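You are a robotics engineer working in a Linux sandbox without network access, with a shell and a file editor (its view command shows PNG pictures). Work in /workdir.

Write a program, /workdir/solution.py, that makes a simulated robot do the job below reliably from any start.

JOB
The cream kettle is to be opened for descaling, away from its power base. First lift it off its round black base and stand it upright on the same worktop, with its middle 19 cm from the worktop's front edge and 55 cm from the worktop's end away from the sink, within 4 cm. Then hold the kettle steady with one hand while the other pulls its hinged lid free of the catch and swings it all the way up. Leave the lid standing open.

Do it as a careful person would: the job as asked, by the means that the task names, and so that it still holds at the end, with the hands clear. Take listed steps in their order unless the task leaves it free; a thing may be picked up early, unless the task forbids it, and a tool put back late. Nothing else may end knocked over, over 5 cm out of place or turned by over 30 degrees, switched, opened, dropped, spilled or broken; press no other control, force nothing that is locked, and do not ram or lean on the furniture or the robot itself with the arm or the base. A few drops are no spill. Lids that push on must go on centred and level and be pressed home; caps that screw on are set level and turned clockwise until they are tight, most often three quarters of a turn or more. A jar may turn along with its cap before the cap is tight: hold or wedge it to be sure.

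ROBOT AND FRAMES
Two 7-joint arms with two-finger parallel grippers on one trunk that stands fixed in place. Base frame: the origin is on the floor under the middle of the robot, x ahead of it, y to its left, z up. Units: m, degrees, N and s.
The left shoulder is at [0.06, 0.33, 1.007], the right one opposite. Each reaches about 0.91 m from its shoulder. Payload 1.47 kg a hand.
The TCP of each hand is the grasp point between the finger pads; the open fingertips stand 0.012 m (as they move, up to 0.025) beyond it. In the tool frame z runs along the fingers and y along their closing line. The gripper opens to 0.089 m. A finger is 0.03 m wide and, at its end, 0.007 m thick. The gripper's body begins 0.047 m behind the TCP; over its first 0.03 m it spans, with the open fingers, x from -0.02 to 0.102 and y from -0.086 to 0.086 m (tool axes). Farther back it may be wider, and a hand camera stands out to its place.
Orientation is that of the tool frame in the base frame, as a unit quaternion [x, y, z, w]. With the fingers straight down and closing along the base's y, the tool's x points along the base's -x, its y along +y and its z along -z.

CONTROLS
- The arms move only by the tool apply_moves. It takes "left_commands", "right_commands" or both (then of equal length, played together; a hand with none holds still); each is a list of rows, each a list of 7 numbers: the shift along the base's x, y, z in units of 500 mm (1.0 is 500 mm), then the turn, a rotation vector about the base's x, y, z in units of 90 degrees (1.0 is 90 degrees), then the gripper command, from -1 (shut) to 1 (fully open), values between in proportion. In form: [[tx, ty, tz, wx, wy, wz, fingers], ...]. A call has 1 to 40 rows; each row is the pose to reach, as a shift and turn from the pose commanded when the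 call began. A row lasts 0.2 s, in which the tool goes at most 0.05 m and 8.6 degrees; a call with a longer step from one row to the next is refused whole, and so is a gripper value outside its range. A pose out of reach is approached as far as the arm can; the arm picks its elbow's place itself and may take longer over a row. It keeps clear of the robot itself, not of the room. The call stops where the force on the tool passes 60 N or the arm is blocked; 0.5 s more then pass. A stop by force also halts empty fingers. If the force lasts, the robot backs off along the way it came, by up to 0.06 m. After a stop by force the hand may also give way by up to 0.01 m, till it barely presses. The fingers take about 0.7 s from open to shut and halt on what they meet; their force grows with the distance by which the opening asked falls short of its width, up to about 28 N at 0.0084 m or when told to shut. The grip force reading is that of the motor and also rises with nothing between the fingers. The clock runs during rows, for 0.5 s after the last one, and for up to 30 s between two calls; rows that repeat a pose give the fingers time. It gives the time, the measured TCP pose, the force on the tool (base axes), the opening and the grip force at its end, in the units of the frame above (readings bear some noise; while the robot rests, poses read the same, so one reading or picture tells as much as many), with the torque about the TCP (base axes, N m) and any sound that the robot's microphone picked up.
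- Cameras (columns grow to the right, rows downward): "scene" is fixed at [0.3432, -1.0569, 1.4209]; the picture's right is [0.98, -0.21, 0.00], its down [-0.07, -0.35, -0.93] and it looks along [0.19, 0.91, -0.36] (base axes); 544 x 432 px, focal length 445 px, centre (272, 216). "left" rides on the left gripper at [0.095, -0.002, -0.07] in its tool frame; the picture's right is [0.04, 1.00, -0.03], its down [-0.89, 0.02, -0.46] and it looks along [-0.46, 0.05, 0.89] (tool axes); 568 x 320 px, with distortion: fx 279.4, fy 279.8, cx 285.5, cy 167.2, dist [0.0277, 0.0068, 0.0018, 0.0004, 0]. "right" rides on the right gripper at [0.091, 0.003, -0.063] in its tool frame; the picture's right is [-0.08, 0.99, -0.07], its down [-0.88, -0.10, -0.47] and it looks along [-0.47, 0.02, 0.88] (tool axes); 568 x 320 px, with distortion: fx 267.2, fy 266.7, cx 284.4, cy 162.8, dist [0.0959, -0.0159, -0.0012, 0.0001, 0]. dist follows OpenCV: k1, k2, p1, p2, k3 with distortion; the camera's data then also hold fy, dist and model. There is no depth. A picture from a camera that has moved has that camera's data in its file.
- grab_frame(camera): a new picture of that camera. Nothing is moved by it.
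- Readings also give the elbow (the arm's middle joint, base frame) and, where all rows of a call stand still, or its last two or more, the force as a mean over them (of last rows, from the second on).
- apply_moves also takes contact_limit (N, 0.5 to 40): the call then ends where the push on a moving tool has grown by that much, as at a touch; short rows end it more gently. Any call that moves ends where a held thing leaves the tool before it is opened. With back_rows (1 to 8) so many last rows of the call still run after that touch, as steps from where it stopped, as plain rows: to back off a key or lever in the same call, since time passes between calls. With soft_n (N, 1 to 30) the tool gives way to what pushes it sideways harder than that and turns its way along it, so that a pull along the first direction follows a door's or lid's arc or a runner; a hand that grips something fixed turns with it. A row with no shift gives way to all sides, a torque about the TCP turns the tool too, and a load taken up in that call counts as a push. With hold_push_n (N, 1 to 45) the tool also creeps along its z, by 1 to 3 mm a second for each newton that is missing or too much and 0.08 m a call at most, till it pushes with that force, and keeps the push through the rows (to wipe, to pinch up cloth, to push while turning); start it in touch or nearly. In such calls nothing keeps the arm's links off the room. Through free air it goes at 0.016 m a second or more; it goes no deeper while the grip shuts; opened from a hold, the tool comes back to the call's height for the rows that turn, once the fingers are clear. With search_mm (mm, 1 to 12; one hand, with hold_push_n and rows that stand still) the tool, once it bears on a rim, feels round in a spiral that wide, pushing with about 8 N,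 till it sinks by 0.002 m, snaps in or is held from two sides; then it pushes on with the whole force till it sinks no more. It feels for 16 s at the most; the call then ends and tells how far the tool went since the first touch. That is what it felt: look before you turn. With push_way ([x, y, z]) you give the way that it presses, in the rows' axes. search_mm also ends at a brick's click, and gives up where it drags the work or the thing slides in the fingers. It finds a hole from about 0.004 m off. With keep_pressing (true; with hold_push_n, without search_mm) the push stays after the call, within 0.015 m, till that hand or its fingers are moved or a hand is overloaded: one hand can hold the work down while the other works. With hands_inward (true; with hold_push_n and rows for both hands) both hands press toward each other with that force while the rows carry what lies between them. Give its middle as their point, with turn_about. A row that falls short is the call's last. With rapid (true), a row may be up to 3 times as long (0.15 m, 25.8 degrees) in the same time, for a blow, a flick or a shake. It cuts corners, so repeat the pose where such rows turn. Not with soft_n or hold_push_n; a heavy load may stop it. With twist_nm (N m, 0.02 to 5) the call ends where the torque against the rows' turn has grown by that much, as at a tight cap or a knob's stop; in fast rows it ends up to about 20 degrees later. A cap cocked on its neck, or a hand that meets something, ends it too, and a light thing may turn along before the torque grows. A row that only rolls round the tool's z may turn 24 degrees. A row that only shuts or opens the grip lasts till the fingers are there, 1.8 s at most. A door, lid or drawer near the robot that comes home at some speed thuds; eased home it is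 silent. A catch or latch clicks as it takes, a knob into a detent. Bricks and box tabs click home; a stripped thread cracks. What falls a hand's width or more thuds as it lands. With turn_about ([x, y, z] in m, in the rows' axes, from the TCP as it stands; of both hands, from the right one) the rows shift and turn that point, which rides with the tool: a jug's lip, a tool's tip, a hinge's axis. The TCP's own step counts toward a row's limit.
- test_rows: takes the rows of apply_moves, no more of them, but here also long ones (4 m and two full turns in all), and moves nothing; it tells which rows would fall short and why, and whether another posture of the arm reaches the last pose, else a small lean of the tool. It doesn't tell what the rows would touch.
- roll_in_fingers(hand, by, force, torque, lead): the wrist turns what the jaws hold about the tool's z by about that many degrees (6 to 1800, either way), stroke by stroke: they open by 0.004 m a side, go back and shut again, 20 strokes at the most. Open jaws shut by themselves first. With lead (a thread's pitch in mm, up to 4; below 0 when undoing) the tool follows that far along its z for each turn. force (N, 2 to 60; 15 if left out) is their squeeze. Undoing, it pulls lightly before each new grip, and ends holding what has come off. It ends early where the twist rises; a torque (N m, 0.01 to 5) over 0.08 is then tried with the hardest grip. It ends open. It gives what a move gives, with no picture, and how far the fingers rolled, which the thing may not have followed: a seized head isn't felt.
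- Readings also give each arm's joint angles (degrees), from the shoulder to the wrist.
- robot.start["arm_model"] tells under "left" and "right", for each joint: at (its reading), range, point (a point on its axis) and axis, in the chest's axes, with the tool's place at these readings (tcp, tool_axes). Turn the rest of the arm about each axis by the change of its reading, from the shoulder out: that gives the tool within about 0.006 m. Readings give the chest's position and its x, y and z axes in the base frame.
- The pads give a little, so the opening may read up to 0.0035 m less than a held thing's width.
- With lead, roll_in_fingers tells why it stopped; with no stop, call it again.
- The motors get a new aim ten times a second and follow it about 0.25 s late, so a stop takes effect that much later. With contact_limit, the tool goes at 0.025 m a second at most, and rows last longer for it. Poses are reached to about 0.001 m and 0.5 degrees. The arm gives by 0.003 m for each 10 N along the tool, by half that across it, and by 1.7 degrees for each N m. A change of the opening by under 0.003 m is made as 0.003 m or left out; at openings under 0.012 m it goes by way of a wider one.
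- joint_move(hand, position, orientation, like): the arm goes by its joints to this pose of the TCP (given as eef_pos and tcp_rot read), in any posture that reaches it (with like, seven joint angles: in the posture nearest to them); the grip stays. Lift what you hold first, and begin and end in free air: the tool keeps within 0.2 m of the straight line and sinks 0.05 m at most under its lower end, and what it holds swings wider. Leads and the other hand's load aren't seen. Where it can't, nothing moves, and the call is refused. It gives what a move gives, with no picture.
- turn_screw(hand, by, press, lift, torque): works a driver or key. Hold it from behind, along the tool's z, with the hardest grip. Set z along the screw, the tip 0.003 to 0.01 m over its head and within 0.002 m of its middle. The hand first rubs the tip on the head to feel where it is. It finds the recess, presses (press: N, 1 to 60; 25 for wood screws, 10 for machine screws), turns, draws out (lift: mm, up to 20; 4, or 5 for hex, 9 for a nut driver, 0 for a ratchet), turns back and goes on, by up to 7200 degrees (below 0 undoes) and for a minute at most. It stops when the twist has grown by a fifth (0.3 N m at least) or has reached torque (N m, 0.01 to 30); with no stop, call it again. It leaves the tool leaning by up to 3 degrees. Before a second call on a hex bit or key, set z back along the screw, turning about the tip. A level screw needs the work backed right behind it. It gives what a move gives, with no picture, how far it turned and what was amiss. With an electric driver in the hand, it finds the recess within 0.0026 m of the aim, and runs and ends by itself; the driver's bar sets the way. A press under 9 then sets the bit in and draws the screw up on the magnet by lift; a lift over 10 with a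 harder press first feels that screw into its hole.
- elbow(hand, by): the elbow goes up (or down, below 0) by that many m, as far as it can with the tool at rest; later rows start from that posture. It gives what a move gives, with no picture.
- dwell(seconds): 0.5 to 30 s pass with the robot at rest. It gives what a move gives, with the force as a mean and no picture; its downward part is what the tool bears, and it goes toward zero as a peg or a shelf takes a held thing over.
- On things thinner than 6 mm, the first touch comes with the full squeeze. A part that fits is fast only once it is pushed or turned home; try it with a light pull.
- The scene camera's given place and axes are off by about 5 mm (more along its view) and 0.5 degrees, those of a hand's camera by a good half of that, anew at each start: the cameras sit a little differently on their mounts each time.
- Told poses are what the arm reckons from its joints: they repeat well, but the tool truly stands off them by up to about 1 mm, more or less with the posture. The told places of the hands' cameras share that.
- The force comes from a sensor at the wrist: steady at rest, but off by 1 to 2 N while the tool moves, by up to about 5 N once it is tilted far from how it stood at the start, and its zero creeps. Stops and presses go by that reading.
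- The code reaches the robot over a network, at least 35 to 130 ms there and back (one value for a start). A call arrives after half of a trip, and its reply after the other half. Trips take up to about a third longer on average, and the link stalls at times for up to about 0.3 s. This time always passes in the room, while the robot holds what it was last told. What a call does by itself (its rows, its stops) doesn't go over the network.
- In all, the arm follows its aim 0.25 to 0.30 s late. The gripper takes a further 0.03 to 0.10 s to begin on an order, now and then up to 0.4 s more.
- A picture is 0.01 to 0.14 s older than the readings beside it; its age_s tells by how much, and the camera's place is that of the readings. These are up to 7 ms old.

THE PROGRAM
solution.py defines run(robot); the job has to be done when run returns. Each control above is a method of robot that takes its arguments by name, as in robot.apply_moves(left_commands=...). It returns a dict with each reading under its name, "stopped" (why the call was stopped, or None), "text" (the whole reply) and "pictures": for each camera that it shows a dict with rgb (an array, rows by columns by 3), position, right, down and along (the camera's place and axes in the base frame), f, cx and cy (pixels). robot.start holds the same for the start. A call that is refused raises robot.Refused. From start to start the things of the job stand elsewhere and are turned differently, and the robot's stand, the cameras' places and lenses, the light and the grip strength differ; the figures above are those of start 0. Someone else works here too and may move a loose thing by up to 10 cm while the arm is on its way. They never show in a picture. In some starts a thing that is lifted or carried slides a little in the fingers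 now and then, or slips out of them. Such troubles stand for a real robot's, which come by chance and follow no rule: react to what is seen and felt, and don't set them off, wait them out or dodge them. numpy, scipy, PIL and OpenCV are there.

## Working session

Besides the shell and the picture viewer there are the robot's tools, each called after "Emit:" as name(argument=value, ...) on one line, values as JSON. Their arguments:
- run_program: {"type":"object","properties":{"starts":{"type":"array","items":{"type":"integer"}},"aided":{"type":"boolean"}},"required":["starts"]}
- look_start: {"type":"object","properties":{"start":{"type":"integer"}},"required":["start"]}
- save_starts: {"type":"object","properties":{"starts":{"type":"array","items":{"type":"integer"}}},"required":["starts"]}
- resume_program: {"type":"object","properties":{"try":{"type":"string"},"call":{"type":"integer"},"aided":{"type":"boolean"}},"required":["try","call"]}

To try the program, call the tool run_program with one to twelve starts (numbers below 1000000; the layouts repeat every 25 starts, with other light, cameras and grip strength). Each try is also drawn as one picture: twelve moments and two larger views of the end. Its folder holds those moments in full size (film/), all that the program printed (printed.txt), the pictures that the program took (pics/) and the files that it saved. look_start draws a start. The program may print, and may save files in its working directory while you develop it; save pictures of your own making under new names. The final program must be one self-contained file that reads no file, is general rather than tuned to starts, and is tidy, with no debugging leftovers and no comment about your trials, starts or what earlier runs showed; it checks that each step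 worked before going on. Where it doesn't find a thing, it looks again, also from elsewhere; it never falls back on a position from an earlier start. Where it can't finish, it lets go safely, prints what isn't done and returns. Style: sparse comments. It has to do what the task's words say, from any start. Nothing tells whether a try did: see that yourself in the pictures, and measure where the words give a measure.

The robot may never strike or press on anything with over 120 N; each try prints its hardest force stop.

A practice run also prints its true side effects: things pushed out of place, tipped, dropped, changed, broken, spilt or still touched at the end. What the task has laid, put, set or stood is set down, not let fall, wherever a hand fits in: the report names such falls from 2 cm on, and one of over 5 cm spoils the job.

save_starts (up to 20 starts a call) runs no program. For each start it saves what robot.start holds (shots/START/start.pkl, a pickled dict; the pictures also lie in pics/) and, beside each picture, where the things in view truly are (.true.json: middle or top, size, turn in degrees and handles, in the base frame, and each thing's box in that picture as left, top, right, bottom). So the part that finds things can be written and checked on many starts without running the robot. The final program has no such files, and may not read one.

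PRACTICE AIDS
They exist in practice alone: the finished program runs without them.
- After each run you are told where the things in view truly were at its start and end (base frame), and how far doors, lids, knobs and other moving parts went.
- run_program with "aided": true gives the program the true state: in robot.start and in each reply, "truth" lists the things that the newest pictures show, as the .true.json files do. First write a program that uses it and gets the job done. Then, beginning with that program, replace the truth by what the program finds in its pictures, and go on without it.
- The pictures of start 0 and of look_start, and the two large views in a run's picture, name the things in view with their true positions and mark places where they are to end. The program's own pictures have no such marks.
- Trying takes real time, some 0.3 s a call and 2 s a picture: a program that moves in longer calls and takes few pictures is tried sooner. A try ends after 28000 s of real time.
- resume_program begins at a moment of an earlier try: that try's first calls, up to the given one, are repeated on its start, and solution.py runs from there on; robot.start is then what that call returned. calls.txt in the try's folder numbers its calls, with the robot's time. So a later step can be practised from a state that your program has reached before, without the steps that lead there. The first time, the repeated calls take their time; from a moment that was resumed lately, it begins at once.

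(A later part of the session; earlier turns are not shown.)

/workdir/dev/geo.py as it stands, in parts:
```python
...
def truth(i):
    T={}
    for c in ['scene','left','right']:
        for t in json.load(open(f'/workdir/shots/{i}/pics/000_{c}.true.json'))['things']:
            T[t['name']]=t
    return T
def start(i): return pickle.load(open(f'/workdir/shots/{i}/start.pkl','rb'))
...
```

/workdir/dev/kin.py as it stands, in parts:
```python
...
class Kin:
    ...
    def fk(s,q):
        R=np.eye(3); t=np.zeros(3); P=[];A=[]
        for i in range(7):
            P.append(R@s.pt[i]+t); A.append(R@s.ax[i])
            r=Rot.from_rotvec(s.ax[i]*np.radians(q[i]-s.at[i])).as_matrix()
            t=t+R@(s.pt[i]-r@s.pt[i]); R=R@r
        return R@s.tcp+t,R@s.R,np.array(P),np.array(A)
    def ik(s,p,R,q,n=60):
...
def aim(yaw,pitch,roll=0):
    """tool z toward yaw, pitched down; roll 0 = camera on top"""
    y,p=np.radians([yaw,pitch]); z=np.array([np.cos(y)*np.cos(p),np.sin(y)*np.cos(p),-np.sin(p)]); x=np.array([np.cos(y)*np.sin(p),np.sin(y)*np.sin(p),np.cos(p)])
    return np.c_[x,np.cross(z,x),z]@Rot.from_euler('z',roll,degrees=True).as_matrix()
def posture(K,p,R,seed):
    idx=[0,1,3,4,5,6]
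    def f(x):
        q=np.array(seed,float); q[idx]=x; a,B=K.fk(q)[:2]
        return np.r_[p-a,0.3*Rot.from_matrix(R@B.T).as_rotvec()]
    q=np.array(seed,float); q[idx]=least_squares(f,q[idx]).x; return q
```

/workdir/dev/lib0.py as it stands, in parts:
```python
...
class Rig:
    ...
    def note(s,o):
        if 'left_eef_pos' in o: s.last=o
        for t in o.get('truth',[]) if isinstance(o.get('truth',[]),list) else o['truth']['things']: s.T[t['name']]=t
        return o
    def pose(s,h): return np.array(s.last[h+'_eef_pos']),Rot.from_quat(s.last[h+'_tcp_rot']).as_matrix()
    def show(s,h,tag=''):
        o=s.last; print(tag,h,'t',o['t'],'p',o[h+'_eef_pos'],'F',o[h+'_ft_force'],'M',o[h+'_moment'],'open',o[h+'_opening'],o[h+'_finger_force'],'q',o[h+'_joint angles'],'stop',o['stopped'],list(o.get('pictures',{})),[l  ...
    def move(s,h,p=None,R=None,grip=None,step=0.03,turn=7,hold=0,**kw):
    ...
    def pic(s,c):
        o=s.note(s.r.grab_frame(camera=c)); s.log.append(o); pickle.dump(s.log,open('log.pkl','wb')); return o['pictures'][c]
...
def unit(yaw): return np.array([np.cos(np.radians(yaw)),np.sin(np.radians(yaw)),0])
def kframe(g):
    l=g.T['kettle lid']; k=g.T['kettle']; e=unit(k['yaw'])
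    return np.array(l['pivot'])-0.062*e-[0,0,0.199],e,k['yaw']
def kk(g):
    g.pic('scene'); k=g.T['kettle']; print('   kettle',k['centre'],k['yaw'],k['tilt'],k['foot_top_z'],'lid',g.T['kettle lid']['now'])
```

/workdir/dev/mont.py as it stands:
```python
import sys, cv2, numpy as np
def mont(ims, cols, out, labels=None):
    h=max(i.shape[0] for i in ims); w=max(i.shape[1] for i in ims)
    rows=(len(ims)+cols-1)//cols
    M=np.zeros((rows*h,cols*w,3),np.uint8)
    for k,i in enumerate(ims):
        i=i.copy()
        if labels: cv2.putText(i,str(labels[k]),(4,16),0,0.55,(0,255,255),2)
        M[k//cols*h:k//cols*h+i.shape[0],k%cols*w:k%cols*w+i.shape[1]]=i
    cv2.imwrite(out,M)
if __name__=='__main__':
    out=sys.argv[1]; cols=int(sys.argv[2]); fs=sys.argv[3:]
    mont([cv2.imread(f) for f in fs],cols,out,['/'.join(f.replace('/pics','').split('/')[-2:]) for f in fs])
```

```bash
cd /workdir && d=$(ls -d runs/* | tail -1); head -12 $d/printed.txt; tail -1 $d/calls.txt
```

```text
[-12.7584 -47.2851   0.     127.0674  25.5302  62.6302 -36.8499]
jm left t 2.7 p [0.42, 0.33, 1.2496] F [-0.2, 0.4, 0.5] M [-0.05, 0.07, -0.04] open 0.0887 0.1 q [-13.3, -47.4, 0.3, 127.2, 25.9, 62.6, -37.1] stop None [] []
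[  5.3522 -36.3594   0.     128.1007  -5.4884  43.5182   7.7736]
jm right t 6.4 p [0.5002, -0.3004, 1.2205] F [0.1, -0.1, 0.5] M [0.01, 0.09, 0.01] open 0.0887 0.0 q [6.4, -36.3, -0.8, 128.0, -6.4, 43.7, 8.3] stop None [] []
move right t 8.8 p [0.6457, -0.3723, 1.1244] F [-0.1, -0.3, 0.2] M [0.02, 0.02, 0.02] open 0.0527 0.1 q [23.2, -5.8, -30.0, 113.4, 23.6, 34.9, -39.4] stop None [] []
elbow right t 9.8 p [0.6456, -0.3723, 1.1244] F [-0.1, -0.4, 0.6] M [0.02, 0.06, 0.03] open 0.0527 0.0 q [23.2, -5.8, -29.9, 113.5, 23.6, 34.8, -39.4] stop None [] []
[0.085, -0.348, 1.303]
move right t 14.4 p [0.7101, -0.3536, 1.0511] F [-0.1, -0.1, 0.3] M [0.01, 0.04, -0.01] open 0.0527 0.1 q [21.8, 10.8, -27.9, 106.9, 41.6, 29.5, -51.7] stop None [] []
move right t 16.3 p [0.7105, -0.3531, 1.0509] F [0.8, 1.6, 0.4] M [-0.58, -0.07, -0.05] open 0.0248 26.8 q [22.3, 10.8, -28.0, 107.2, 40.5, 28.4, -51.2] stop None [] []
   kettle [0.687, -0.266, 1.02] -73.0 0 [0.922, 1.118] lid -0.0
move right t 20.5 p [0.7098, -0.3536, 1.08] F [-0.1, -0.2, -13.4] M [-1.46, -0.38, -0.02] open 0.0251 28.3 q [21.9, 9.4, -28.7, 104.0, 37.4, 33.5, -47.0] stop None [] []
   kettle [0.685, -0.266, 1.051] -73.0 2 [0.95, 1.152] lid -0.0
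27 41.2 s grab_frame
```

```bash
cd /workdir && cat > dev/m2.py <<'E'
def run(robot):
    g=Rig(robot); kk(g); c,e,yaw=kframe(g); t=unit(yaw-90)
    R=aim(yaw+110,30); h=c+0.125*e+0.095*Z-0.005*R[:,2]
    g.move('right',h-0.07*R[:,2],R,grip=0.2)
    g.move('right',h,R,contact_limit=8)
    g.move('right',grip=-1,hold=3); kk(g)
    knob=c-0.012*e+0.222*Z; piv=c+0.062*e+0.199*Z
    L=aim(yaw+180-35,25); p=knob+0.009*Z-0.012*L[:,2]
    g.move('left',p-0.1*L[:,2],L,grip=0.1); g.pic('left')
    g.move('left',p,L,contact_limit=4); g.pic('left'); g.pic('right')
    g.move('left',grip=-1,hold=3); g.pic('left'); kk(g)
    for a in [1,1,1,1,1,1,2,2,5,5,10,10,10,10,10,5,3,2,2]:
        p,_=g.pose('left')
        n=int(np.ceil(a/2))
        rows=[[0,0,0,*(-t*a*k/n/90),-1] for k in range(1,n+1)]
        g.note(robot.apply_moves(left_commands=np.array(rows).tolist(),turn_about=(piv-p).tolist())); o=g.last
        print(a,o['left_eef_pos'],o['left_ft_force'],o['left_moment'],o['left_opening'],o['right_ft_force'],o['stopped'],[k for k in o if 'sound' in k or 'hear' in k])
        if a>=10 or a==1: kk(g)
        if o['stopped']: print(o['text']); break
    kk(g); g.pic('left'); g.pic('right'); g.show('left')
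E
cat dev/kin.py dev/lib0.py dev/m2.py > solution.py
```

```text
(no output)
```

Emit:
resume_program(try="004_start0", call=27, aided=true)

```text
start 0: the program ran to its end; ended at 80 s after 46 calls; force stops 0; side effects: kettle lid is still touched; kettle is still touched; picture: runs/005_start0/film.png
truly, at the start (base frame, m): kettle middle [0.686, -0.264, 1.02], turned -73.0 degrees; right worktop top [0.644, -0.116, 0.906], turned -93.0 degrees; kettle lid middle [0.679, -0.237, 1.121], turned to -0.0 degrees (shut 0.0, open 82.0); mug middle [0.529, -0.324, 0.953], turned 19.0 degrees; mug middle [0.511, -0.197, 0.953], turned 134.0 degrees
truly, at the end (base frame, m): kettle middle [0.529, 0.059, 1.004], turned -105.0 degrees; right worktop top [0.644, -0.116, 0.906], turned -93.0 degrees; kettle lid middle [0.536, 0.082, 1.122], turned to 16.8 degrees (shut 0.0, open 82.0); kettle switch middle [0.429, 0.062, 0.929], turned to 0.0 degrees (shut 0.0, open 14.0); mug middle [0.511, -0.197, 0.953], turned 134.0 degrees; kettle base middle [0.678, -0.234, 0.917], turned -74.0 degrees; mug middle [0.527, -0.318, 0.953], turned 29.0 degrees; second drawer middle [0.578, -0.168, 0.637], slid to 0.0 (shut 0.0, open 0.475); sponge middle [0.834, 0.199, 0.922]
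truly, parts that move: kettle lid turns from 0 (shut) to 82 (open) degrees: -0 at the start, -0 to 16.8 on the way, 16.8 at the end; kettle switch turns from 0 (shut) to 14 (open) degrees: 0 at the start, 0 to 0 on the way, 0 at the end; top drawer slides from 0 (shut) to 475 (open) mm: 0 at the start, 0 to 0 on the way, 0 at the end; second drawer slides from 0 (shut) to 475 (open) mm: 0 at the start, 0 to 0 on the way, 0 at the end
4] -106.0 0 [0.905, 1.103] lid 0.1
1 [0.532, 0.0918, 1.1435] [0.1, -1.0, -7.5] [-0.33, 0.01, -0.1] 0.0236 [-1.4, 0.9, 0.6] None []
   kettle [0.529, 0.059, 1.005] -106.0 1 [0.905, 1.104] lid 0.2
1 [0.5313, 0.0917, 1.1472] [-0.8, 0.2, -1.6] [-0.07, 0.06, -0.11] 0.0236 [-0.8, 2.4, 0.3] None []
   kettle [0.529, 0.06, 1.004] -105.0 0 [0.905, 1.103] lid 4.0
1 [0.5319, 0.0903, 1.1477] [-0.1, 0.4, -0.1] [-0.2, -0.17, 0.03] 0.0236 [-0.4, 2.5, 0.6] None []
   kettle [0.529, 0.059, 1.004] -106.0 1 [0.905, 1.104] lid 4.0
1 [0.531, 0.0901, 1.1484] [0.1, -0.5, 0.0] [-0.23, -0.12, -0.03] 0.0236 [-0.6, 2.5, 0.4] None []
   kettle [0.529, 0.06, 1.004] -105.0 1 [0.905, 1.103] lid 5.0
2 [0.5305, 0.0882, 1.1506] [0.2, 0.6, 0.0] [-0.2, -0.13, 0.04] 0.0236 [-0.9, 2.5, 0.3] None []
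2 [0.5303, 0.087, 1.1526] [-0.6, 0.3, 0.5] [-0.23, -0.11, -0.16] 0.0236 [-0.6, 2.3, 0.3] None []
5 [0.5293, 0.0822, 1.1578] [-0.1, 0.5, 0.6] [-0.28, -0.18, -0.18] 0.0236 [0.3, 2.2, 0.7] None []
5 [0.5283, 0.0796, 1.1606] [0.0, 0.6, 0.6] [-0.25, -0.2, -0.15] 0.0236 [-0.5, 1.8, 0.2] None []
10 [0.5283, 0.0796, 1.1606] [0.0, 0.5, 0.6] [-0.26, -0.21, -0.1] 0.0236 [-0.8, 1.7, 0.2] None []
   kettle [0.529, 0.059, 1.004] -105.0 1 [0.905, 1.104] lid 16.8
10 [0.5282, 0.0796, 1.1606] [-0.2, 0.5, 0.8] [-0.26, -0.19, -0.11] 0.0236 [-0.8, 1.7, 0.0] None []
   kettle [0.529, 0.059, 1.004] -105.0 1 [0.905, 1.104] lid 16.8
10 [0.5282, 0.0796, 1.1606] [0.0, 0.4, 0.6] [-0.23, -0.19, -0.1] 0.0236 [-0.8, 1.8, 0.3] None []
   kettle [0.529, 0.059, 1.004] -105.0 1 [0.905, 1.104] lid 16.8
10 [0.5282, 0.0796, 1.1606] [-0.2, 0.6, 0.6] [-0.23, -0.18, -0.11] 0.0236 [-0.8, 1.6, 0.3] None []
   kettle [0.529, 0.059, 1.004] -105.0 1 [0.905, 1.104] lid 16.8
10 [0.5282, 0.0796, 1.1606] [-0.1, 0.6, 0.9] [-0.25, -0.14, -0.14] 0.0236 [-0.7, 1.7, 0.0] None []
   kettle [0.529, 0.059, 1.004] -105.0 1 [0.905, 1.104] lid 16.8
5 [0.5282, 0.0796, 1.1606] [-0.1, 0.5, 0.6] [-0.22, -0.17, -0.12] 0.0236 [-0.9, 1.6, 0.3] None []
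3 [0.5282, 0.0796, 1.1606] [-0.1, 0.5, 0.5] [-0.22, -0.17, -0.12] 0.0236 [-1.0, 1.5, 0.1] None []
2 [0.5282, 0.0796, 1.1606] [-0.2, 0.5, 0.7] [-0.23, -0.14, -0.14] 0.0236 [-1.0, 1.3, 0.0] None []
2 [0.5282, 0.0796, 1.1606] [-0.2, 0.4, 0.5] [-0.21, -0.15, -0.11] 0.0236 [-1.0, 1.5, 0.3] None []
   kettle [0.529, 0.059, 1.004] -105.0 1 [0.905, 1.104] lid 16.8
 left t 79.9 p [0.5282, 0.0796, 1.1606] F [-0.2, 0.4, 0.5] M [-0.21, -0.15, -0.11] open 0.0236 27.8 q [-56.0, -26.1, 97.0, 107.2, -58.0, 72.3, 96.2] stop None [] []
```

```bash
cd /workdir && d=$(ls -d runs/* | tail -1); head -14 $d/printed.txt; cat $d/calls.txt | tr '\n' ';' | tail -c 1100
```

```text
   kettle [0.529, 0.059, 1.004] -106.0 0 [0.906, 1.102] lid -0.0
move right t 43.0 p [0.4381, -0.0349, 1.0389] F [-0.3, -0.1, 0.3] M [0.02, 0.04, 0.01] open 0.0533 0.1 q [163.1, 43.7, -121.3, 150.5, -18.9, 7.3, 63.7] stop None [] []
move right t 47.2 p [0.4986, -0.0305, 1.004] F [-0.3, -0.3, 0.5] M [0.01, 0.04, 0.03] open 0.0533 0.0 q [138.7, 41.2, -104.2, 145.0, -20.1, -4.2, 66.5] stop None [] []
move right t 49.0 p [0.4987, -0.0309, 1.0037] F [0.6, 1.2, 0.7] M [-0.68, 0.11, -0.11] open 0.0239 28.0 q [138.8, 41.5, -104.2, 144.8, -20.4, -3.5, 66.0] stop None [] []
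   kettle [0.529, 0.059, 1.004] -106.0 0 [0.906, 1.102] lid -0.0
move left t 52.4 p [0.463, 0.0377, 1.1844] F [-0.4, 1.3, 0.2] M [-0.16, 0.0, -0.17] open 0.0487 0.0 q [-51.6, -63.4, 70.2, 103.5, 3.1, 65.6, 63.7] stop None [] []
move left t 57.1 p [0.5327, 0.0938, 1.142] F [-0.4, 1.1, 0.5] M [-0.18, 0.05, -0.15] open 0.0487 0.1 q [-57.7, -59.6, 74.5, 112.2, 0.9, 50.5, 65.1] stop None [] []
move left t 59.1 p [0.5324, 0.0935, 1.1423] F [-0.7, 1.1, 0.4] M [-0.17, 0.01, -0.14] open 0.0236 28.2 q [-57.7, -59.7, 74.5, 112.2, 1.0, 50.6, 65.1] stop None [] []
   kettle [0.529, 0.059, 1.004] -106.0 0 [0.906, 1.102] lid -0.0
1 [0.5324, 0.0931, 1.1424] [-0.4, -0.3, -2.0] [-0.22, -0.12, -0.06] 0.0236 [-0.3, 0.7, 0.2] None []
   kettle [0.529, 0.059, 1.004] -106.0 0 [0.906, 1.102] lid 0.1
1 [0.5324, 0.0923, 1.1428] [-0.4, -1.3, -5.9] [-0.33, -0.04, -0.14] 0.0236 [-1.0, -0.5, 0.4] None []
   kettle [0.529, 0.059, 1.004] -106.0 0 [0.905, 1.103] lid 0.1
1 [0.532, 0.0918, 1.1435] [0.1, -1.0, -7.5] [-0.33, 0.01, -0.1] 0.0236 [-1.4, 0.9, 0.6] None []
e;23 38.7 s apply_moves;24 38.8 s grab_frame;25 41.0 s apply_moves;26 41.1 s grab_frame;27 41.2 s grab_frame;28 41.3 s grab_frame;29 43.0 s apply_moves;30 47.2 s apply_moves;31 49.0 s apply_moves;32 49.1 s grab_frame;33 52.4 s apply_moves;34 52.5 s grab_frame;35 57.1 s apply_moves;36 57.2 s grab_frame;37 57.3 s grab_frame;38 59.1 s apply_moves;39 59.2 s grab_frame;40 59.3 s grab_frame;41 60.1 s apply_moves;42 60.2 s grab_frame;43 61.3 s apply_moves;44 61.4 s grab_frame;45 62.2 s apply_moves;46 62.3 s grab_frame;47 63.2 s apply_moves;48 63.3 s grab_frame;49 64.4 s apply_moves;50 64.5 s grab_frame;51 65.3 s apply_moves;52 65.4 s grab_frame;53 66.5 s apply_moves;54 67.4 s apply_moves;55 69.0 s apply_moves;56 70.6 s apply_moves;57 71.6 s apply_moves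;58 71.7 s grab_frame;59 72.7 s apply_moves;60 72.8 s grab_frame;61 73.8 s apply_moves;62 73.9 s grab_frame;63 75.0 s apply_moves;64 75.1 s grab_frame;65 76.1 s apply_moves;66 76.2 s grab_frame;67 77.2 s apply_moves;68 78.3 s apply_moves;69 79.1 s apply_moves;70 79.9 s apply_moves;71 80.0 s grab_frame;72 80.1 s grab_frame;73 80.2 s grab_frame;
```

View /workdir/runs/005_start0/film.png

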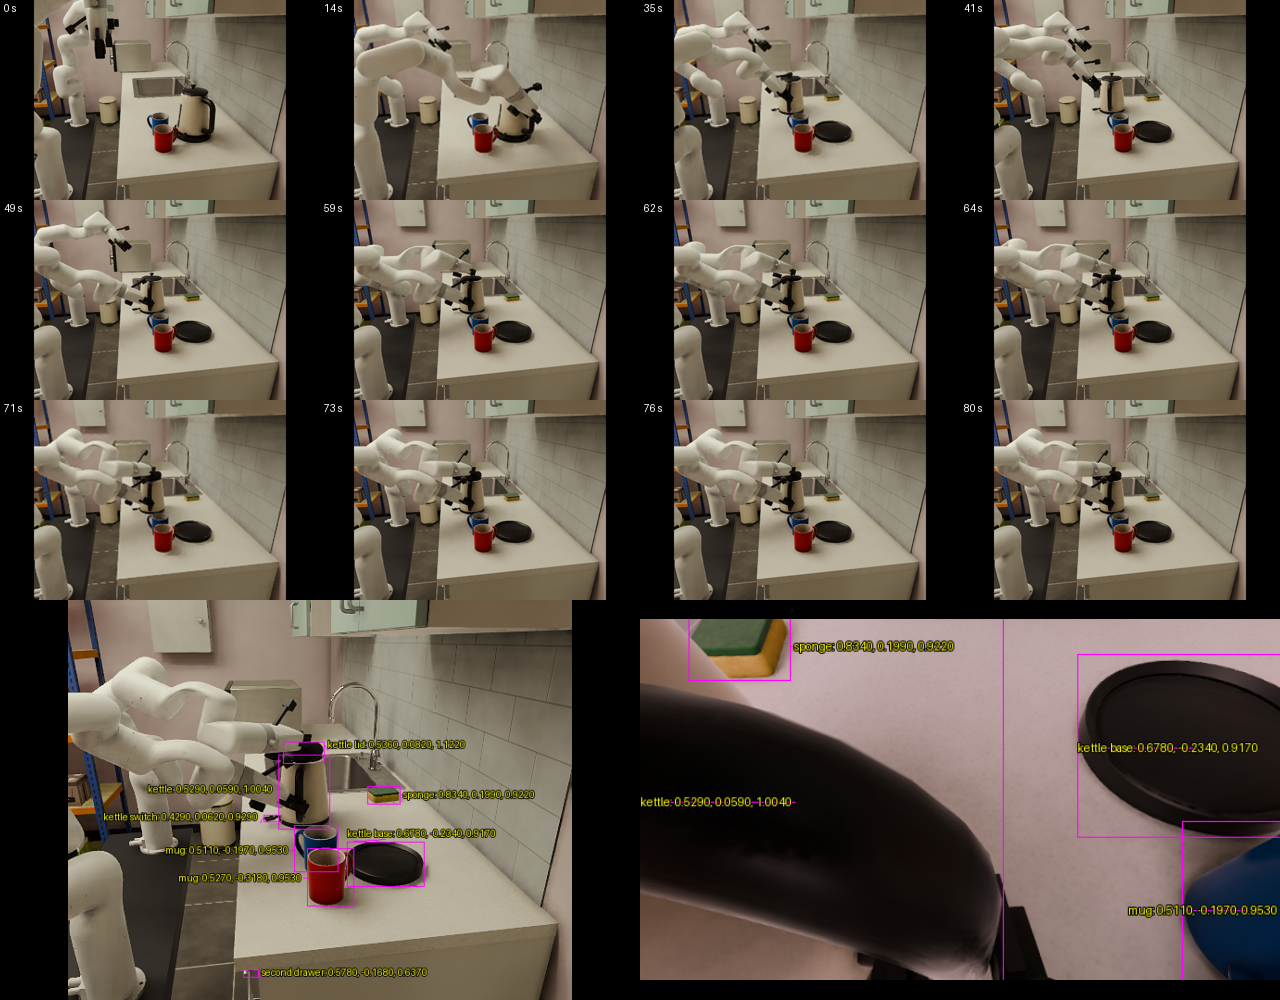

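```bash
cd /workdir && cat > dev/m2.py <<'E'
def extra(o): print('    ',[l for l in o['text'].split('\n') if not l.startswith(('left_','right_','chest','t:')) and 'joints allow' not in l], [k for k in o if not k.startswith(('left_','right_','chest')) and k not in ('t','text','stopped','pictures','truth') and 'allow' not in k])
def run(robot):
    g=Rig.__new__(Rig); g.r=robot; g.T={}; g.log=[]; g.grip={'left':1,'right':-1}; g.note(robot.dwell(seconds=0.5))
    kk(g); c,e,yaw=kframe(g); t=unit(yaw-90)
    knob=c-0.012*e+0.222*Z; piv=c+0.062*e+0.199*Z
    L=aim(yaw+35,25); p=knob+0.011*Z-0.012*L[:,2]
    g.move('left',p-0.1*L[:,2],L,grip=0.1); g.pic('left')
    g.move('left',p,L,contact_limit=4); g.pic('left')
    g.move('left',grip=-1,hold=3); g.pic('left'); kk(g)
    for a in [2,2,2,4,10,10,10,10,10,10,5,3,2,2,2,2]:
        p,_=g.pose('left')
        n=int(np.ceil(a/2))
        rows=[[0,0,0,*(-t*a*k/n/90),-1] for k in range(1,n+1)]
        g.note(robot.apply_moves(left_commands=np.array(rows).tolist(),turn_about=(piv-p).tolist())); o=g.last
        print(a,o['left_eef_pos'],o['left_ft_force'],o['left_moment'],o['left_opening'],o['right_ft_force'],o['stopped'],end=''); extra(o)
        if a>=10 or a==2: kk(g)
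        if o['stopped']: break
    g.pic('left'); g.show('left')
    g.move('left',grip=-0.2,hold=3); kk(g)
    p,L=g.pose('left'); g.move('left',p-0.04*L[:,2],L,step=0.01); kk(g); g.pic('left')
    robot.dwell(seconds=10); kk(g)
E
cat dev/kin.py dev/lib0.py dev/m2.py > solution.py
```

```text
(no output)
```

Emit:
resume_program(try="005_start0", call=31, aided=true)

```text
start 0: the program ran to its end; ended at 94 s after 46 calls; force stops 0; side effects: kettle is still touched; picture: runs/006_start0/film.png
truly, at the start (base frame, m): kettle middle [0.686, -0.264, 1.02], turned -73.0 degrees; right worktop top [0.644, -0.116, 0.906], turned -93.0 degrees; kettle lid middle [0.679, -0.237, 1.121], turned to -0.0 degrees (shut 0.0, open 82.0); mug middle [0.529, -0.324, 0.953], turned 19.0 degrees; mug middle [0.511, -0.197, 0.953], turned 134.0 degrees
truly, at the end (base frame, m): kettle middle [0.53, 0.058, 1.004], turned -106.0 degrees; right worktop top [0.644, -0.116, 0.906], turned -93.0 degrees; kettle lid middle [0.524, 0.036, 1.162], turned to 81.9 degrees (shut 0.0, open 82.0); kettle switch middle [0.43, 0.063, 0.928], turned to 0.0 degrees (shut 0.0, open 14.0); mug middle [0.511, -0.197, 0.953], turned 134.0 degrees; kettle base middle [0.678, -0.234, 0.917], turned -74.0 degrees; mug middle [0.527, -0.318, 0.953], turned 29.0 degrees; second drawer middle [0.578, -0.168, 0.637], slid to 0.0 (shut 0.0, open 0.475); sponge middle [0.834, 0.199, 0.922]
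truly, parts that move: kettle lid turns from 0 (shut) to 82 (open) degrees: -0 at the start, -0 to 82 on the way, 81.9 at the end; kettle switch turns from 0 (shut) to 14 (open) degrees: 0 at the start, 0 to 0 on the way, 0 at the end; second drawer slides from 0 (shut) to 475 (open) mm: 0 at the start, 0 to 0 on the way, 0 at the end
0.3, 1.1, 0.7] None     [] []
   kettle [0.53, 0.059, 1.004] -106.0 0 [0.906, 1.103] lid 19.2
10 [0.5297, 0.0832, 1.1795] [-1.2, 0.8, -1.1] [-0.12, 0.09, -0.07] 0.0236 [0.5, 1.0, 0.5] None     [] []
   kettle [0.53, 0.059, 1.004] -106.0 0 [0.905, 1.103] lid 28.7
10 [0.5259, 0.0698, 1.1879] [-0.9, 0.5, -0.8] [-0.16, 0.09, -0.02] 0.0236 [-0.9, 0.7, 0.4] None     [] []
   kettle [0.53, 0.059, 1.004] -106.0 0 [0.905, 1.103] lid 38.9
10 [0.5225, 0.0559, 1.1936] [-1.7, 1.0, -0.8] [-0.16, 0.05, -0.03] 0.0236 [-0.6, -0.1, 0.1] None     [] []
   kettle [0.53, 0.059, 1.004] -106.0 0 [0.905, 1.103] lid 48.5
10 [0.5174, 0.0402, 1.1967] [-0.2, 0.9, -0.6] [-0.15, 0.01, -0.05] 0.0236 [-0.4, -0.1, 0.3] None     [] []
   kettle [0.53, 0.059, 1.004] -106.0 1 [0.905, 1.103] lid 58.6
10 [0.5134, 0.0254, 1.1973] [-0.9, 1.7, 0.0] [-0.14, 0.02, -0.06] 0.0236 [-0.1, 0.0, 0.2] None     [] []
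   kettle [0.53, 0.059, 1.004] -106.0 1 [0.905, 1.103] lid 68.2
5 [0.5108, 0.0168, 1.1964] [-0.5, 2.2, 1.1] [-0.07, -0.1, -0.04] 0.0236 [-0.4, -1.0, 0.4] None     [] []
3 [0.5097, 0.0127, 1.1957] [0.0, 1.7, 2.5] [-0.07, 0.01, -0.15] 0.0236 [0.0, -0.5, 0.4] None     [] []
2 [0.5083, 0.0096, 1.1948] [0.6, 1.5, 2.3] [-0.02, -0.08, -0.07] 0.0236 [-0.9, -1.4, 0.2] None     [] []
   kettle [0.53, 0.059, 1.004] -106.0 0 [0.905, 1.103] lid 78.6
2 [0.5075, 0.0063, 1.1943] [-0.2, 1.5, 1.7] [-0.02, -0.09, -0.1] 0.0236 [-0.4, -1.3, 0.2] None     [] []
   kettle [0.53, 0.059, 1.004] -106.0 0 [0.905, 1.103] lid 80.7
2 [0.5067, 0.0037, 1.1934] [0.4, 1.1, 3.3] [-0.21, 0.13, 0.01] 0.0236 [-1.3, -1.3, 0.4] None     [] []
   kettle [0.53, 0.058, 1.004] -106.0 1 [0.905, 1.104] lid 82.0
2 [0.5066, 0.0012, 1.193] [0.6, 2.1, 3.3] [-0.28, 0.08, 0.1] 0.0236 [-2.6, -2.3, 0.6] None     [] []
   kettle [0.53, 0.058, 1.005] -107.0 1 [0.905, 1.105] lid 82.0
 left t 79.9 p [0.5066, 0.0012, 1.193] F [0.6, 2.1, 3.3] M [-0.28, 0.08, 0.1] open 0.0236 27.8 q [28.1, 3.1, 23.5, 87.6, -39.0, 77.8, -40.3] stop None [] []
move left t 81.7 p [0.5063, 0.0003, 1.192] F [-0.5, 0.9, 0.1] M [-0.15, -0.03, -0.11] open 0.0357 0.1 q [28.2, 3.0, 23.6, 87.9, -39.3, 77.6, -40.6] stop None [] []
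   kettle [0.53, 0.058, 1.004] -106.0 1 [0.905, 1.103] lid 81.9
move left t 83.3 p [0.4823, -0.0081, 1.2221] F [-0.1, 0.6, 0.0] M [-0.11, 0.02, -0.07] open 0.0357 0.1 q [30.2, 3.0, 25.2, 82.9, -39.4, 83.7, -40.9] stop None [] []
   kettle [0.53, 0.058, 1.004] -106.0 1 [0.905, 1.103] lid 81.9
   kettle [0.53, 0.058, 1.004] -106.0 1 [0.905, 1.103] lid 81.9
```

```bash
cd /workdir && d=$(ls -d runs/* | tail -1); head -13 $d/printed.txt | cut -c1-220; ls $d/pics/*.png | xargs -n1 basename | tr '\n' ' '; python3 dev/mont.py dev/a.png 3 $(ls $d/pics/*left.png | tail -5) $(ls $d/pics/*scene.png | tail -4 | head -1)
```

```text
   kettle [0.529, 0.059, 1.004] -106.0 0 [0.906, 1.102] lid -0.0
move left t 52.4 p [0.5082, 0.1967, 1.1872] F [-0.4, 0.5, -0.1] M [-0.08, 0.02, 0.02] open 0.0487 0.1 q [21.6, -20.7, -24.5, 122.0, 59.3, 67.1, -94.2] stop None [] []
move left t 57.3 p [0.5376, 0.1115, 1.1429] F [-0.5, 0.4, -0.1] M [-0.04, 0.02, 0.04] open 0.0487 0.0 q [26.9, -13.0, -18.2, 122.7, 68.7, 55.4, -98.3] stop None [] []
move left t 59.2 p [0.5373, 0.1116, 1.1432] F [-3.0, -0.1, 0.2] M [-0.1, 0.09, -0.05] open 0.0236 27.8 q [26.8, -12.8, -18.2, 122.4, 68.3, 55.9, -97.6] stop None [] []
   kettle [0.529, 0.059, 1.004] -106.0 0 [0.906, 1.102] lid 0.0
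2 [0.5377, 0.1098, 1.1445] [-2.2, -1.0, -3.0] [-0.22, 0.33, -0.06] 0.0236 [0.0, 0.7, 0.4] None     [] []
   kettle [0.53, 0.058, 1.004] -106.0 0 [0.905, 1.103] lid 0.1
2 [0.5373, 0.1082, 1.1502] [-2.0, -1.6, -3.4] [-0.13, -0.21, 0.13] 0.0236 [-1.7, 1.2, 0.8] None     [] []
   kettle [0.53, 0.059, 1.004] -106.0 0 [0.906, 1.103] lid 4.4
2 [0.5366, 0.1071, 1.1525] [-1.9, -1.1, -2.4] [-0.05, 0.02, 0.0] 0.0236 [0.6, 1.4, 0.7] None     [] []
   kettle [0.53, 0.059, 1.004] -106.0 0 [0.906, 1.103] lid 6.0
4 [0.5358, 0.1044, 1.1565] [-1.9, -0.5, -1.9] [-0.12, 0.21, -0.05] 0.0236 [-0.3, 1.4, 0.9] None     [] []
10 [0.5326, 0.0949, 1.1692] [-0.7, -0.5, -1.5] [-0.14, -0.08, 0.0] 0.0236 [-0.3, 1.1, 0.7] None     [] []
042_scene.png 044_left.png 047_left.png 049_left.png 050_scene.png 052_scene.png 054_scene.png 056_scene.png 059_scene.png 061_scene.png 063_scene.png 065_scene.png 067_scene.png 069_scene.png 073_scene.png 075_scene.png 077_scene.png 079_scene.png 080_left.png 082_scene.png 084_scene.png 085_left.png 088_scene.png 
```

View /workdir/dev/a.png

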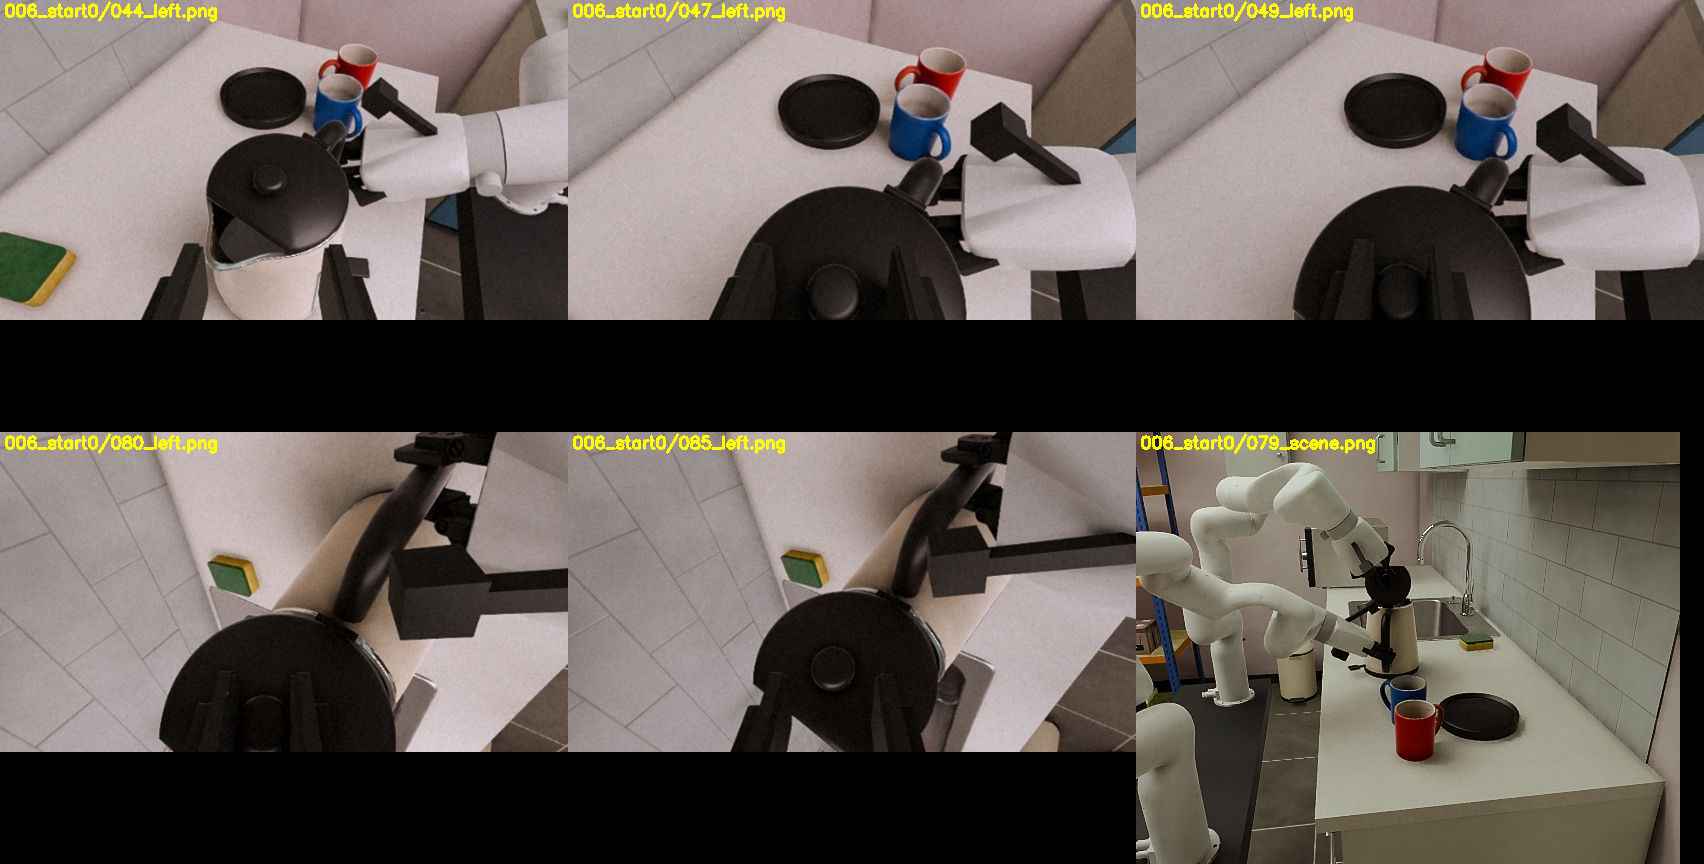

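```bash
cd /workdir && cat > dev/m2.py <<'E'
def run(robot):
    g=Rig(robot); g.show=lambda *a:None; g.grip['right']=0.2
    for pitch,zz in [(48,0.115),(40,0.115)]:
        g.pic('scene'); c,e,yaw=kframe(g); t=unit(yaw-90)
        R=aim(yaw+90,pitch); h=c+0.124*e+zz*Z-0.005*R[:,2]
        g.move('right',h-0.06*R[:,2],R,grip=0.2); g.move('right',h,R,contact_limit=3)
        for name,d in [('in',-e),('out',e),('fwd',-t),('up',Z)]:
            g.move('right',h+0.03*d,R,step=0.001,contact_limit=2); print(pitch,zz,name,round((g.pose('right')[0]-h)@d,4),g.last['right_ft_force'],g.last['right_moment'])
            g.move('right',h,R,step=0.01)
        g.move('right',h-0.06*R[:,2],R)
    for pitch,d in [(40,0),(48,-0.008),(48,-0.004),(48,0),(48,0.004),(48,0.008),(55,0),(55,0.005)]:
        g.pic('scene'); c,e,yaw=kframe(g); t=unit(yaw-90)
        R=aim(yaw+90,pitch); h=c+0.124*e+0.10*Z-0.005*R[:,2]-d*t
        g.move('right',h+0.05*t,R,grip=-0.1); g.move('right',h,R,contact_limit=3); st=g.last['stopped']
        g.move('right',grip=-1,hold=3); out=[]
        for a in range(6):
            o=g.note(robot.apply_moves(right_commands=[[0,0,0,*(-t*1.5/90).tolist(),-1]]*2,turn_about=(c-0.07*e-h).tolist()))
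            out.append((round(float(np.array(o['right_moment'])@t),2),o['right_opening']))
        print(pitch,d,bool(st),out)
        g.move('right',h,R,turn=2); g.move('right',grip=-0.1,hold=2); g.move('right',h+0.05*t,R,step=0.01)
E
cat dev/kin.py dev/lib0.py dev/m2.py > solution.py
```

```text
(no output)
```

Emit:
resume_program(try="004_start0", call=27, aided=true)

```text
start 0: the program ran to its end; ended at 227 s after 128 calls; force stops 0; side effects: none; picture: runs/007_start0/film.png
truly, at the start (base frame, m): kettle middle [0.686, -0.264, 1.02], turned -73.0 degrees; right worktop top [0.644, -0.116, 0.906], turned -93.0 degrees; kettle lid middle [0.679, -0.237, 1.121], turned to -0.0 degrees (shut 0.0, open 82.0); mug middle [0.529, -0.324, 0.953], turned 19.0 degrees; mug middle [0.511, -0.197, 0.953], turned 134.0 degrees
truly, at the end (base frame, m): kettle middle [0.539, 0.112, 1.004], turned -92.0 degrees; right worktop top [0.644, -0.116, 0.906], turned -93.0 degrees; kettle lid middle [0.54, 0.14, 1.105], turned to -0.0 degrees (shut 0.0, open 82.0); kettle switch middle [0.442, 0.091, 0.928], turned to 0.0 degrees (shut 0.0, open 14.0); mug middle [0.511, -0.197, 0.953], turned 134.0 degrees; kettle base middle [0.678, -0.234, 0.917], turned -74.0 degrees; mug middle [0.527, -0.318, 0.953], turned 29.0 degrees; sponge middle [0.834, 0.199, 0.922]; second drawer middle [0.578, -0.168, 0.637], slid to 0.0 (shut 0.0, open 0.475)
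truly, parts that move: kettle lid turns from 0 (shut) to 82 (open) degrees: -0 at the start, -0 to -0 on the way, -0 at the end; kettle switch turns from 0 (shut) to 14 (open) degrees: 0 at the start, 0 to 0 on the way, 0 at the end; second drawer slides from 0 (shut) to 475 (open) mm: 0 at the start, 0 to 0 on the way, 0 at the end
48 0.115 in 0.0015 [0.0, -0.2, 0.4] [0.04, 0.05, 0.0]
48 0.115 out 0.0123 [-0.4, 0.6, 0.4] [-0.02, 0.06, -0.01]
48 0.115 fwd 0.0 [-0.7, -0.3, 0.3] [0.02, -0.02, 0.03]
48 0.115 up 0.0261 [0.0, 0.1, -0.3] [0.0, 0.02, 0.02]
40 0.115 in 0.0016 [-0.1, 0.0, 0.4] [0.0, 0.04, -0.01]
40 0.115 out 0.014 [-0.4, 0.1, 0.1] [-0.01, -0.01, 0.0]
40 0.115 fwd 0.0005 [-0.5, -0.4, 0.6] [0.04, 0.04, 0.05]
40 0.115 up 0.0291 [-0.4, 0.2, 0.3] [0.02, 0.03, 0.03]
40 0 False [(0.58, 0.0248), (0.6, 0.0267), (0.71, 0.0248), (0.55, 0.0229), (0.24, 0.0229), (-0.05, 0.0229)]
48 -0.008 False [(0.58, 0.0239), (0.71, 0.0232), (0.38, 0.0232), (0.2, 0.0232), (-0.11, 0.0232), (-0.55, 0.0232)]
48 -0.004 False [(0.78, 0.0248), (0.79, 0.0232), (0.43, 0.0232), (0.3, 0.0232), (-0.15, 0.0232), (-0.32, 0.0232)]
48 0 True [(0.68, 0.0239), (0.74, 0.0232), (0.31, 0.0232), (0.21, 0.0232), (-0.07, 0.0232), (-0.51, 0.0232)]
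48 0.004 True [(0.72, 0.0245), (0.73, 0.0232), (0.44, 0.0232), (0.22, 0.0232), (0.01, 0.0232), (-0.39, 0.0232)]
48 0.008 True [(0.69, 0.0239), (0.67, 0.0232), (0.37, 0.0232), (0.08, 0.0232), (-0.09, 0.0232), (-0.47, 0.0232)]
55 0 True [(0.49, 0.0239), (0.56, 0.0236), (0.48, 0.0232), (0.1, 0.0232), (-0.21, 0.0232), (-0.55, 0.0232)]
55 0.005 True [(0.42, 0.0239), (0.44, 0.0232), (0.43, 0.0232), (0.01, 0.0232), (-0.21, 0.0232), (-0.45, 0.0232)]
```

```bash
cd /workdir && cat > dev/t.py <<'E'
import sys; sys.path.insert(0,'dev')
from geo import *; from kin import *
np.set_printoptions(precision=0,suppress=True,linewidth=200)
Z=np.array([0,0,1.])
def unit(yaw): return np.array([np.cos(np.radians(yaw)),np.sin(np.radians(yaw)),0])
def sim(K,q,poses):
    Q=[q]; ends=[]; err=0; E=[];Wz=[]
    for p1,R1 in poses:
        p0,R0=K.fk(q)[:2]; w=Rot.from_matrix(R1@R0.T).as_rotvec(); n=int(max(np.linalg.norm(p1-p0)/0.015,np.linalg.norm(w)/0.06))+1
        for t in np.arange(1,n+1)/n:
            q,e=K.ik(p0+t*(p1-p0),Rot.from_rotvec(w*t).as_matrix()@R0,q); Q.append(q); err=max(err,e); P=K.fk(q)[2]; E.append(P[3]); Wz.append(P[4])
        ends.append(q)
    Q=np.array(Q)
    return dict(lim=np.minimum(Q-K.rng[:,0],K.rng[:,1]-Q).min(0),dq=np.abs(np.diff(Q,axis=0)).max(),err=err,ez=np.array(E)[:,2].min(),wz=np.array(Wz)[:,2].min(),ends=ends)
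def poses(i,beta=20,fy=-30):
    T=truth(i); k=T['kettle']; yaw=k['yaw']; e=unit(yaw); c=np.array(T['kettle lid']['pivot'])-0.062*e-0.199*Z
    w=T['right worktop']; u=unit(w['yaw']); v=unit(w['yaw']+90); goal=np.array(w['top'])-0.118*v-0.174*u
    Rl=aim(10,25); look=c+0.06*e+0.25*Z-0.17*unit(10)
    R=aim(yaw+90+beta,45); h=c+0.124*e+0.12*Z; y2=w['yaw']+fy; e2=unit(y2); c2=goal-0.016*e2; h2=c2+0.124*e2+0.12*Z; R2=aim(y2+90+beta,45)
    R3=aim(y2+120,35); h3=c2+0.124*e2+0.1*Z
    Rm=aim((yaw+y2)/2+90+beta,45)
    r=[(look,Rl),(h-0.1*R[:,2],R),(h,R),(h+0.02*Z+0.02*v,R),(h+0.02*Z+0.02*v-0.2*u,Rm),(h2,R2),(h2-0.1*R2[:,2],R2),(h3-0.07*R3[:,2],R3),(h3,R3),(h3-0.12*R3[:,2],R3)]
    L=aim(y2+45,25); p=c2-0.012*e2+0.235*Z; piv=c2+0.062*e2+0.199*Z; t=unit(y2-90)
    l=[(goal+[-0.03,0.27,0.3],aim(-65,15)),(p-0.1*L[:,2],L),(p,L)]
    for a in (20,40,60,84):
        r_=Rot.from_rotvec(-t*np.radians(a)).as_matrix(); l.append((piv+r_@(p-piv),r_@L))
    l.append((l[-1][0]-0.08*l[-1][1][:,2],l[-1][1]))
    return r,l
for h,seeds in [('right',[[0,-30,0,130,0,30,0],[-110,35,120,130,0,10,0],[-70,25,80,130,0,10,0],[40,-30,-30,130,0,10,0],[-40,-30,30,130,0,10,0]]),('left',[[20,-30,0,130,60,60,-60],[20,-30,-30,130,60,60,-60],[20,-30,30,130,60,60,-60]])]:
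  for seed in seeds:
    out=[]
    for i in range(15):
        K=Kin(start(i),h); P=poses(i)[h=='left']; q=posture(K,*P[0],seed); out.append(sim(K,q,P[1:])); out[-1]['q0']=q
    print(h,seed,'lim',np.min([o['lim'] for o in out],0),'err %.3f'%max(o['err'] for o in out),'q0',out[0]['q0'],out[5]['q0'],out[11]['q0'])
    print('   dq',np.array([o['dq'] for o in out]),'ez',100*np.array([o['ez'] for o in out]),'wz',100*np.array([o['wz'] for o in out]))
E
python3 dev/t.py
```

```text
right [0, -30, 0, 130, 0, 30, 0] lim [ 0. 38. 22. 25. 92. 93. 66.] err 0.002 q0 [  5. -37.   0. 147.  43.   6. -45.] [  1. -47.   0. 152.  39.  13. -42.] [ 11. -18.   0. 136.  18.  -2. -18.]
   dq [ 7.  5.  7.  7. 21.  7. 15. 16. 11.  7.  6. 10. 10.  8.  5.] ez [118. 127. 128. 113. 119. 125. 126. 112. 108. 109. 122. 114. 120. 125. 127.] wz [110. 118. 116. 110. 113. 117. 116. 108. 110. 109. 112. 109. 114. 116. 116.]
right [-110, 35, 120, 130, 0, 10, 0] lim [54. 40. 28. 31. 60. 85. 62.] err 0.000 q0 [-113.   64.  120.  140.  -93.   27.   48.] [-121.   73.  120.  147.  -93.   25.   41.] [-99.  46. 120. 127. -91.  31.  60.]
   dq [9. 6. 7. 7. 7. 5. 5. 7. 8. 9. 8. 7. 8. 5. 5.] ez [111. 117. 115. 115. 114. 113. 117. 114. 111. 112. 114. 111. 111. 111. 113.] wz [116. 118. 116. 117. 117. 118. 116. 116. 118. 116. 117. 117. 117. 117. 117.]
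right [-70, 25, 80, 130, 0, 10, 0] lim [  0.   0.   0.   0. -67.   0. -73.] err 1.584 q0 [-107.   -8.   80.   97.  239.  -51. -243.] [-115.   -9.   80.   95.  242.  -62. -248.] [ -81.   -4.   80.   94.  205.  -28. -204.]
   dq [204.  25. 200.  24.  64. 202. 191.  57. 143. 206. 128. 124. 137. 193.   9.] ez [110. 114. 118. 118. 114. 120. 114. 114.  82.  82.  82.  82.  83. 118. 118.] wz [112. 113. 111. 112. 113. 112. 112. 113.  72.  71.  71.  71.  71. 111. 112.]
right [40, -30, -30, 130, 0, 10, 0] lim [ 0. 60. 31. 28. 96. 95. 66.] err 0.002 q0 [ 28. -40. -30. 148. -35.   5.  15.] [ 27. -53. -30. 152. -37.  13.  14.] [ 34. -20. -30. 133. -45.  -0.  34.]
   dq [ 8.  8.  9.  9. 11.  7.  5. 11.  9.  7.  8. 13. 10.  7. 10.] ez [120. 123. 120. 121. 119. 123. 127. 123. 117. 119. 123. 116. 118. 120. 123.] wz [114. 115. 113. 114. 113. 117. 116. 114. 115. 115. 115. 116. 114. 112. 115.]
right [-40, -30, 30, 130, 0, 10, 0] lim [71. 31. 74. 31. 92. 98. 66.] err 0.000 q0 [-36. -43.  30. 142.  80.  29. -69.] [-50. -58.  30. 147.  83.  48. -69.] [-18. -20.  30. 130.  62.   4. -53.]
   dq [ 7.  6.  7.  8.  6.  6.  7.  6.  6.  8.  6.  6.  6.  6. 15.] ez [126. 127. 126. 126. 127. 105. 113. 126. 125. 126. 126. 122. 126. 111. 126.] wz [116. 117. 116. 117. 117. 110. 109. 116. 117. 117. 117. 117. 117. 109. 116.]
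left [20, -30, 0, 130, 60, 60, -60] lim [124.  47. 113.  49.  95.  68.  63.] err 0.000 q0 [ -33.  -13.    0.  118.   73.   94. -107.] [ -35.  -18.    0.  121.   73.   96. -106.] [ -38.   -4.    0.  108.   72.   98. -107.]
   dq [3. 2. 3. 2. 2. 2. 4. 2. 2. 2. 3. 3. 2. 2. 2.] ez [126. 121. 125. 119. 115. 123. 129. 120. 122. 121. 127. 126. 116. 121. 115.] wz [126. 127. 126. 127. 126. 127. 126. 126. 127. 126. 126. 126. 127. 126. 126.]
left [20, -30, -30, 130, 60, 60, -60] lim [151.  62. 125.  49. 102.  72.  65.] err 0.000 q0 [   2.  -16.  -30.  119.   68.   86. -104.] [   3.  -21.  -30.  122.   65.   84. -102.] [  -6.   -4.  -30.  108.   70.   96. -107.]
   dq [4. 3. 5. 3. 3. 4. 5. 3. 3. 3. 5. 4. 3. 3. 2.] ez [129. 126. 130. 126. 123. 129. 129. 126. 127. 127. 130. 129. 123. 127. 121.] wz [126. 127. 126. 126. 126. 127. 126. 126. 127. 126. 126. 126. 127. 125. 126.]
left [20, -30, 30, 130, 60, 60, -60] lim [ 91.  27. 110.  50.  82.  63.  57.] err 0.000 q0 [ -69.  -15.   30.  118.   79.  102. -108.] [ -73.  -21.   30.  121.   81.  107. -108.] [ -69.   -4.   30.  108.   74.  100. -108.]
   dq [3. 2. 3. 2. 2. 2. 2. 2. 2. 2. 3. 3. 2. 2. 2.] ez [117. 112. 116. 110. 105. 113. 125. 110. 113. 112. 120. 118. 106. 111. 106.] wz [126. 127. 126. 127. 126. 127. 125. 126. 127. 127. 126. 126. 127. 126. 127.]
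```

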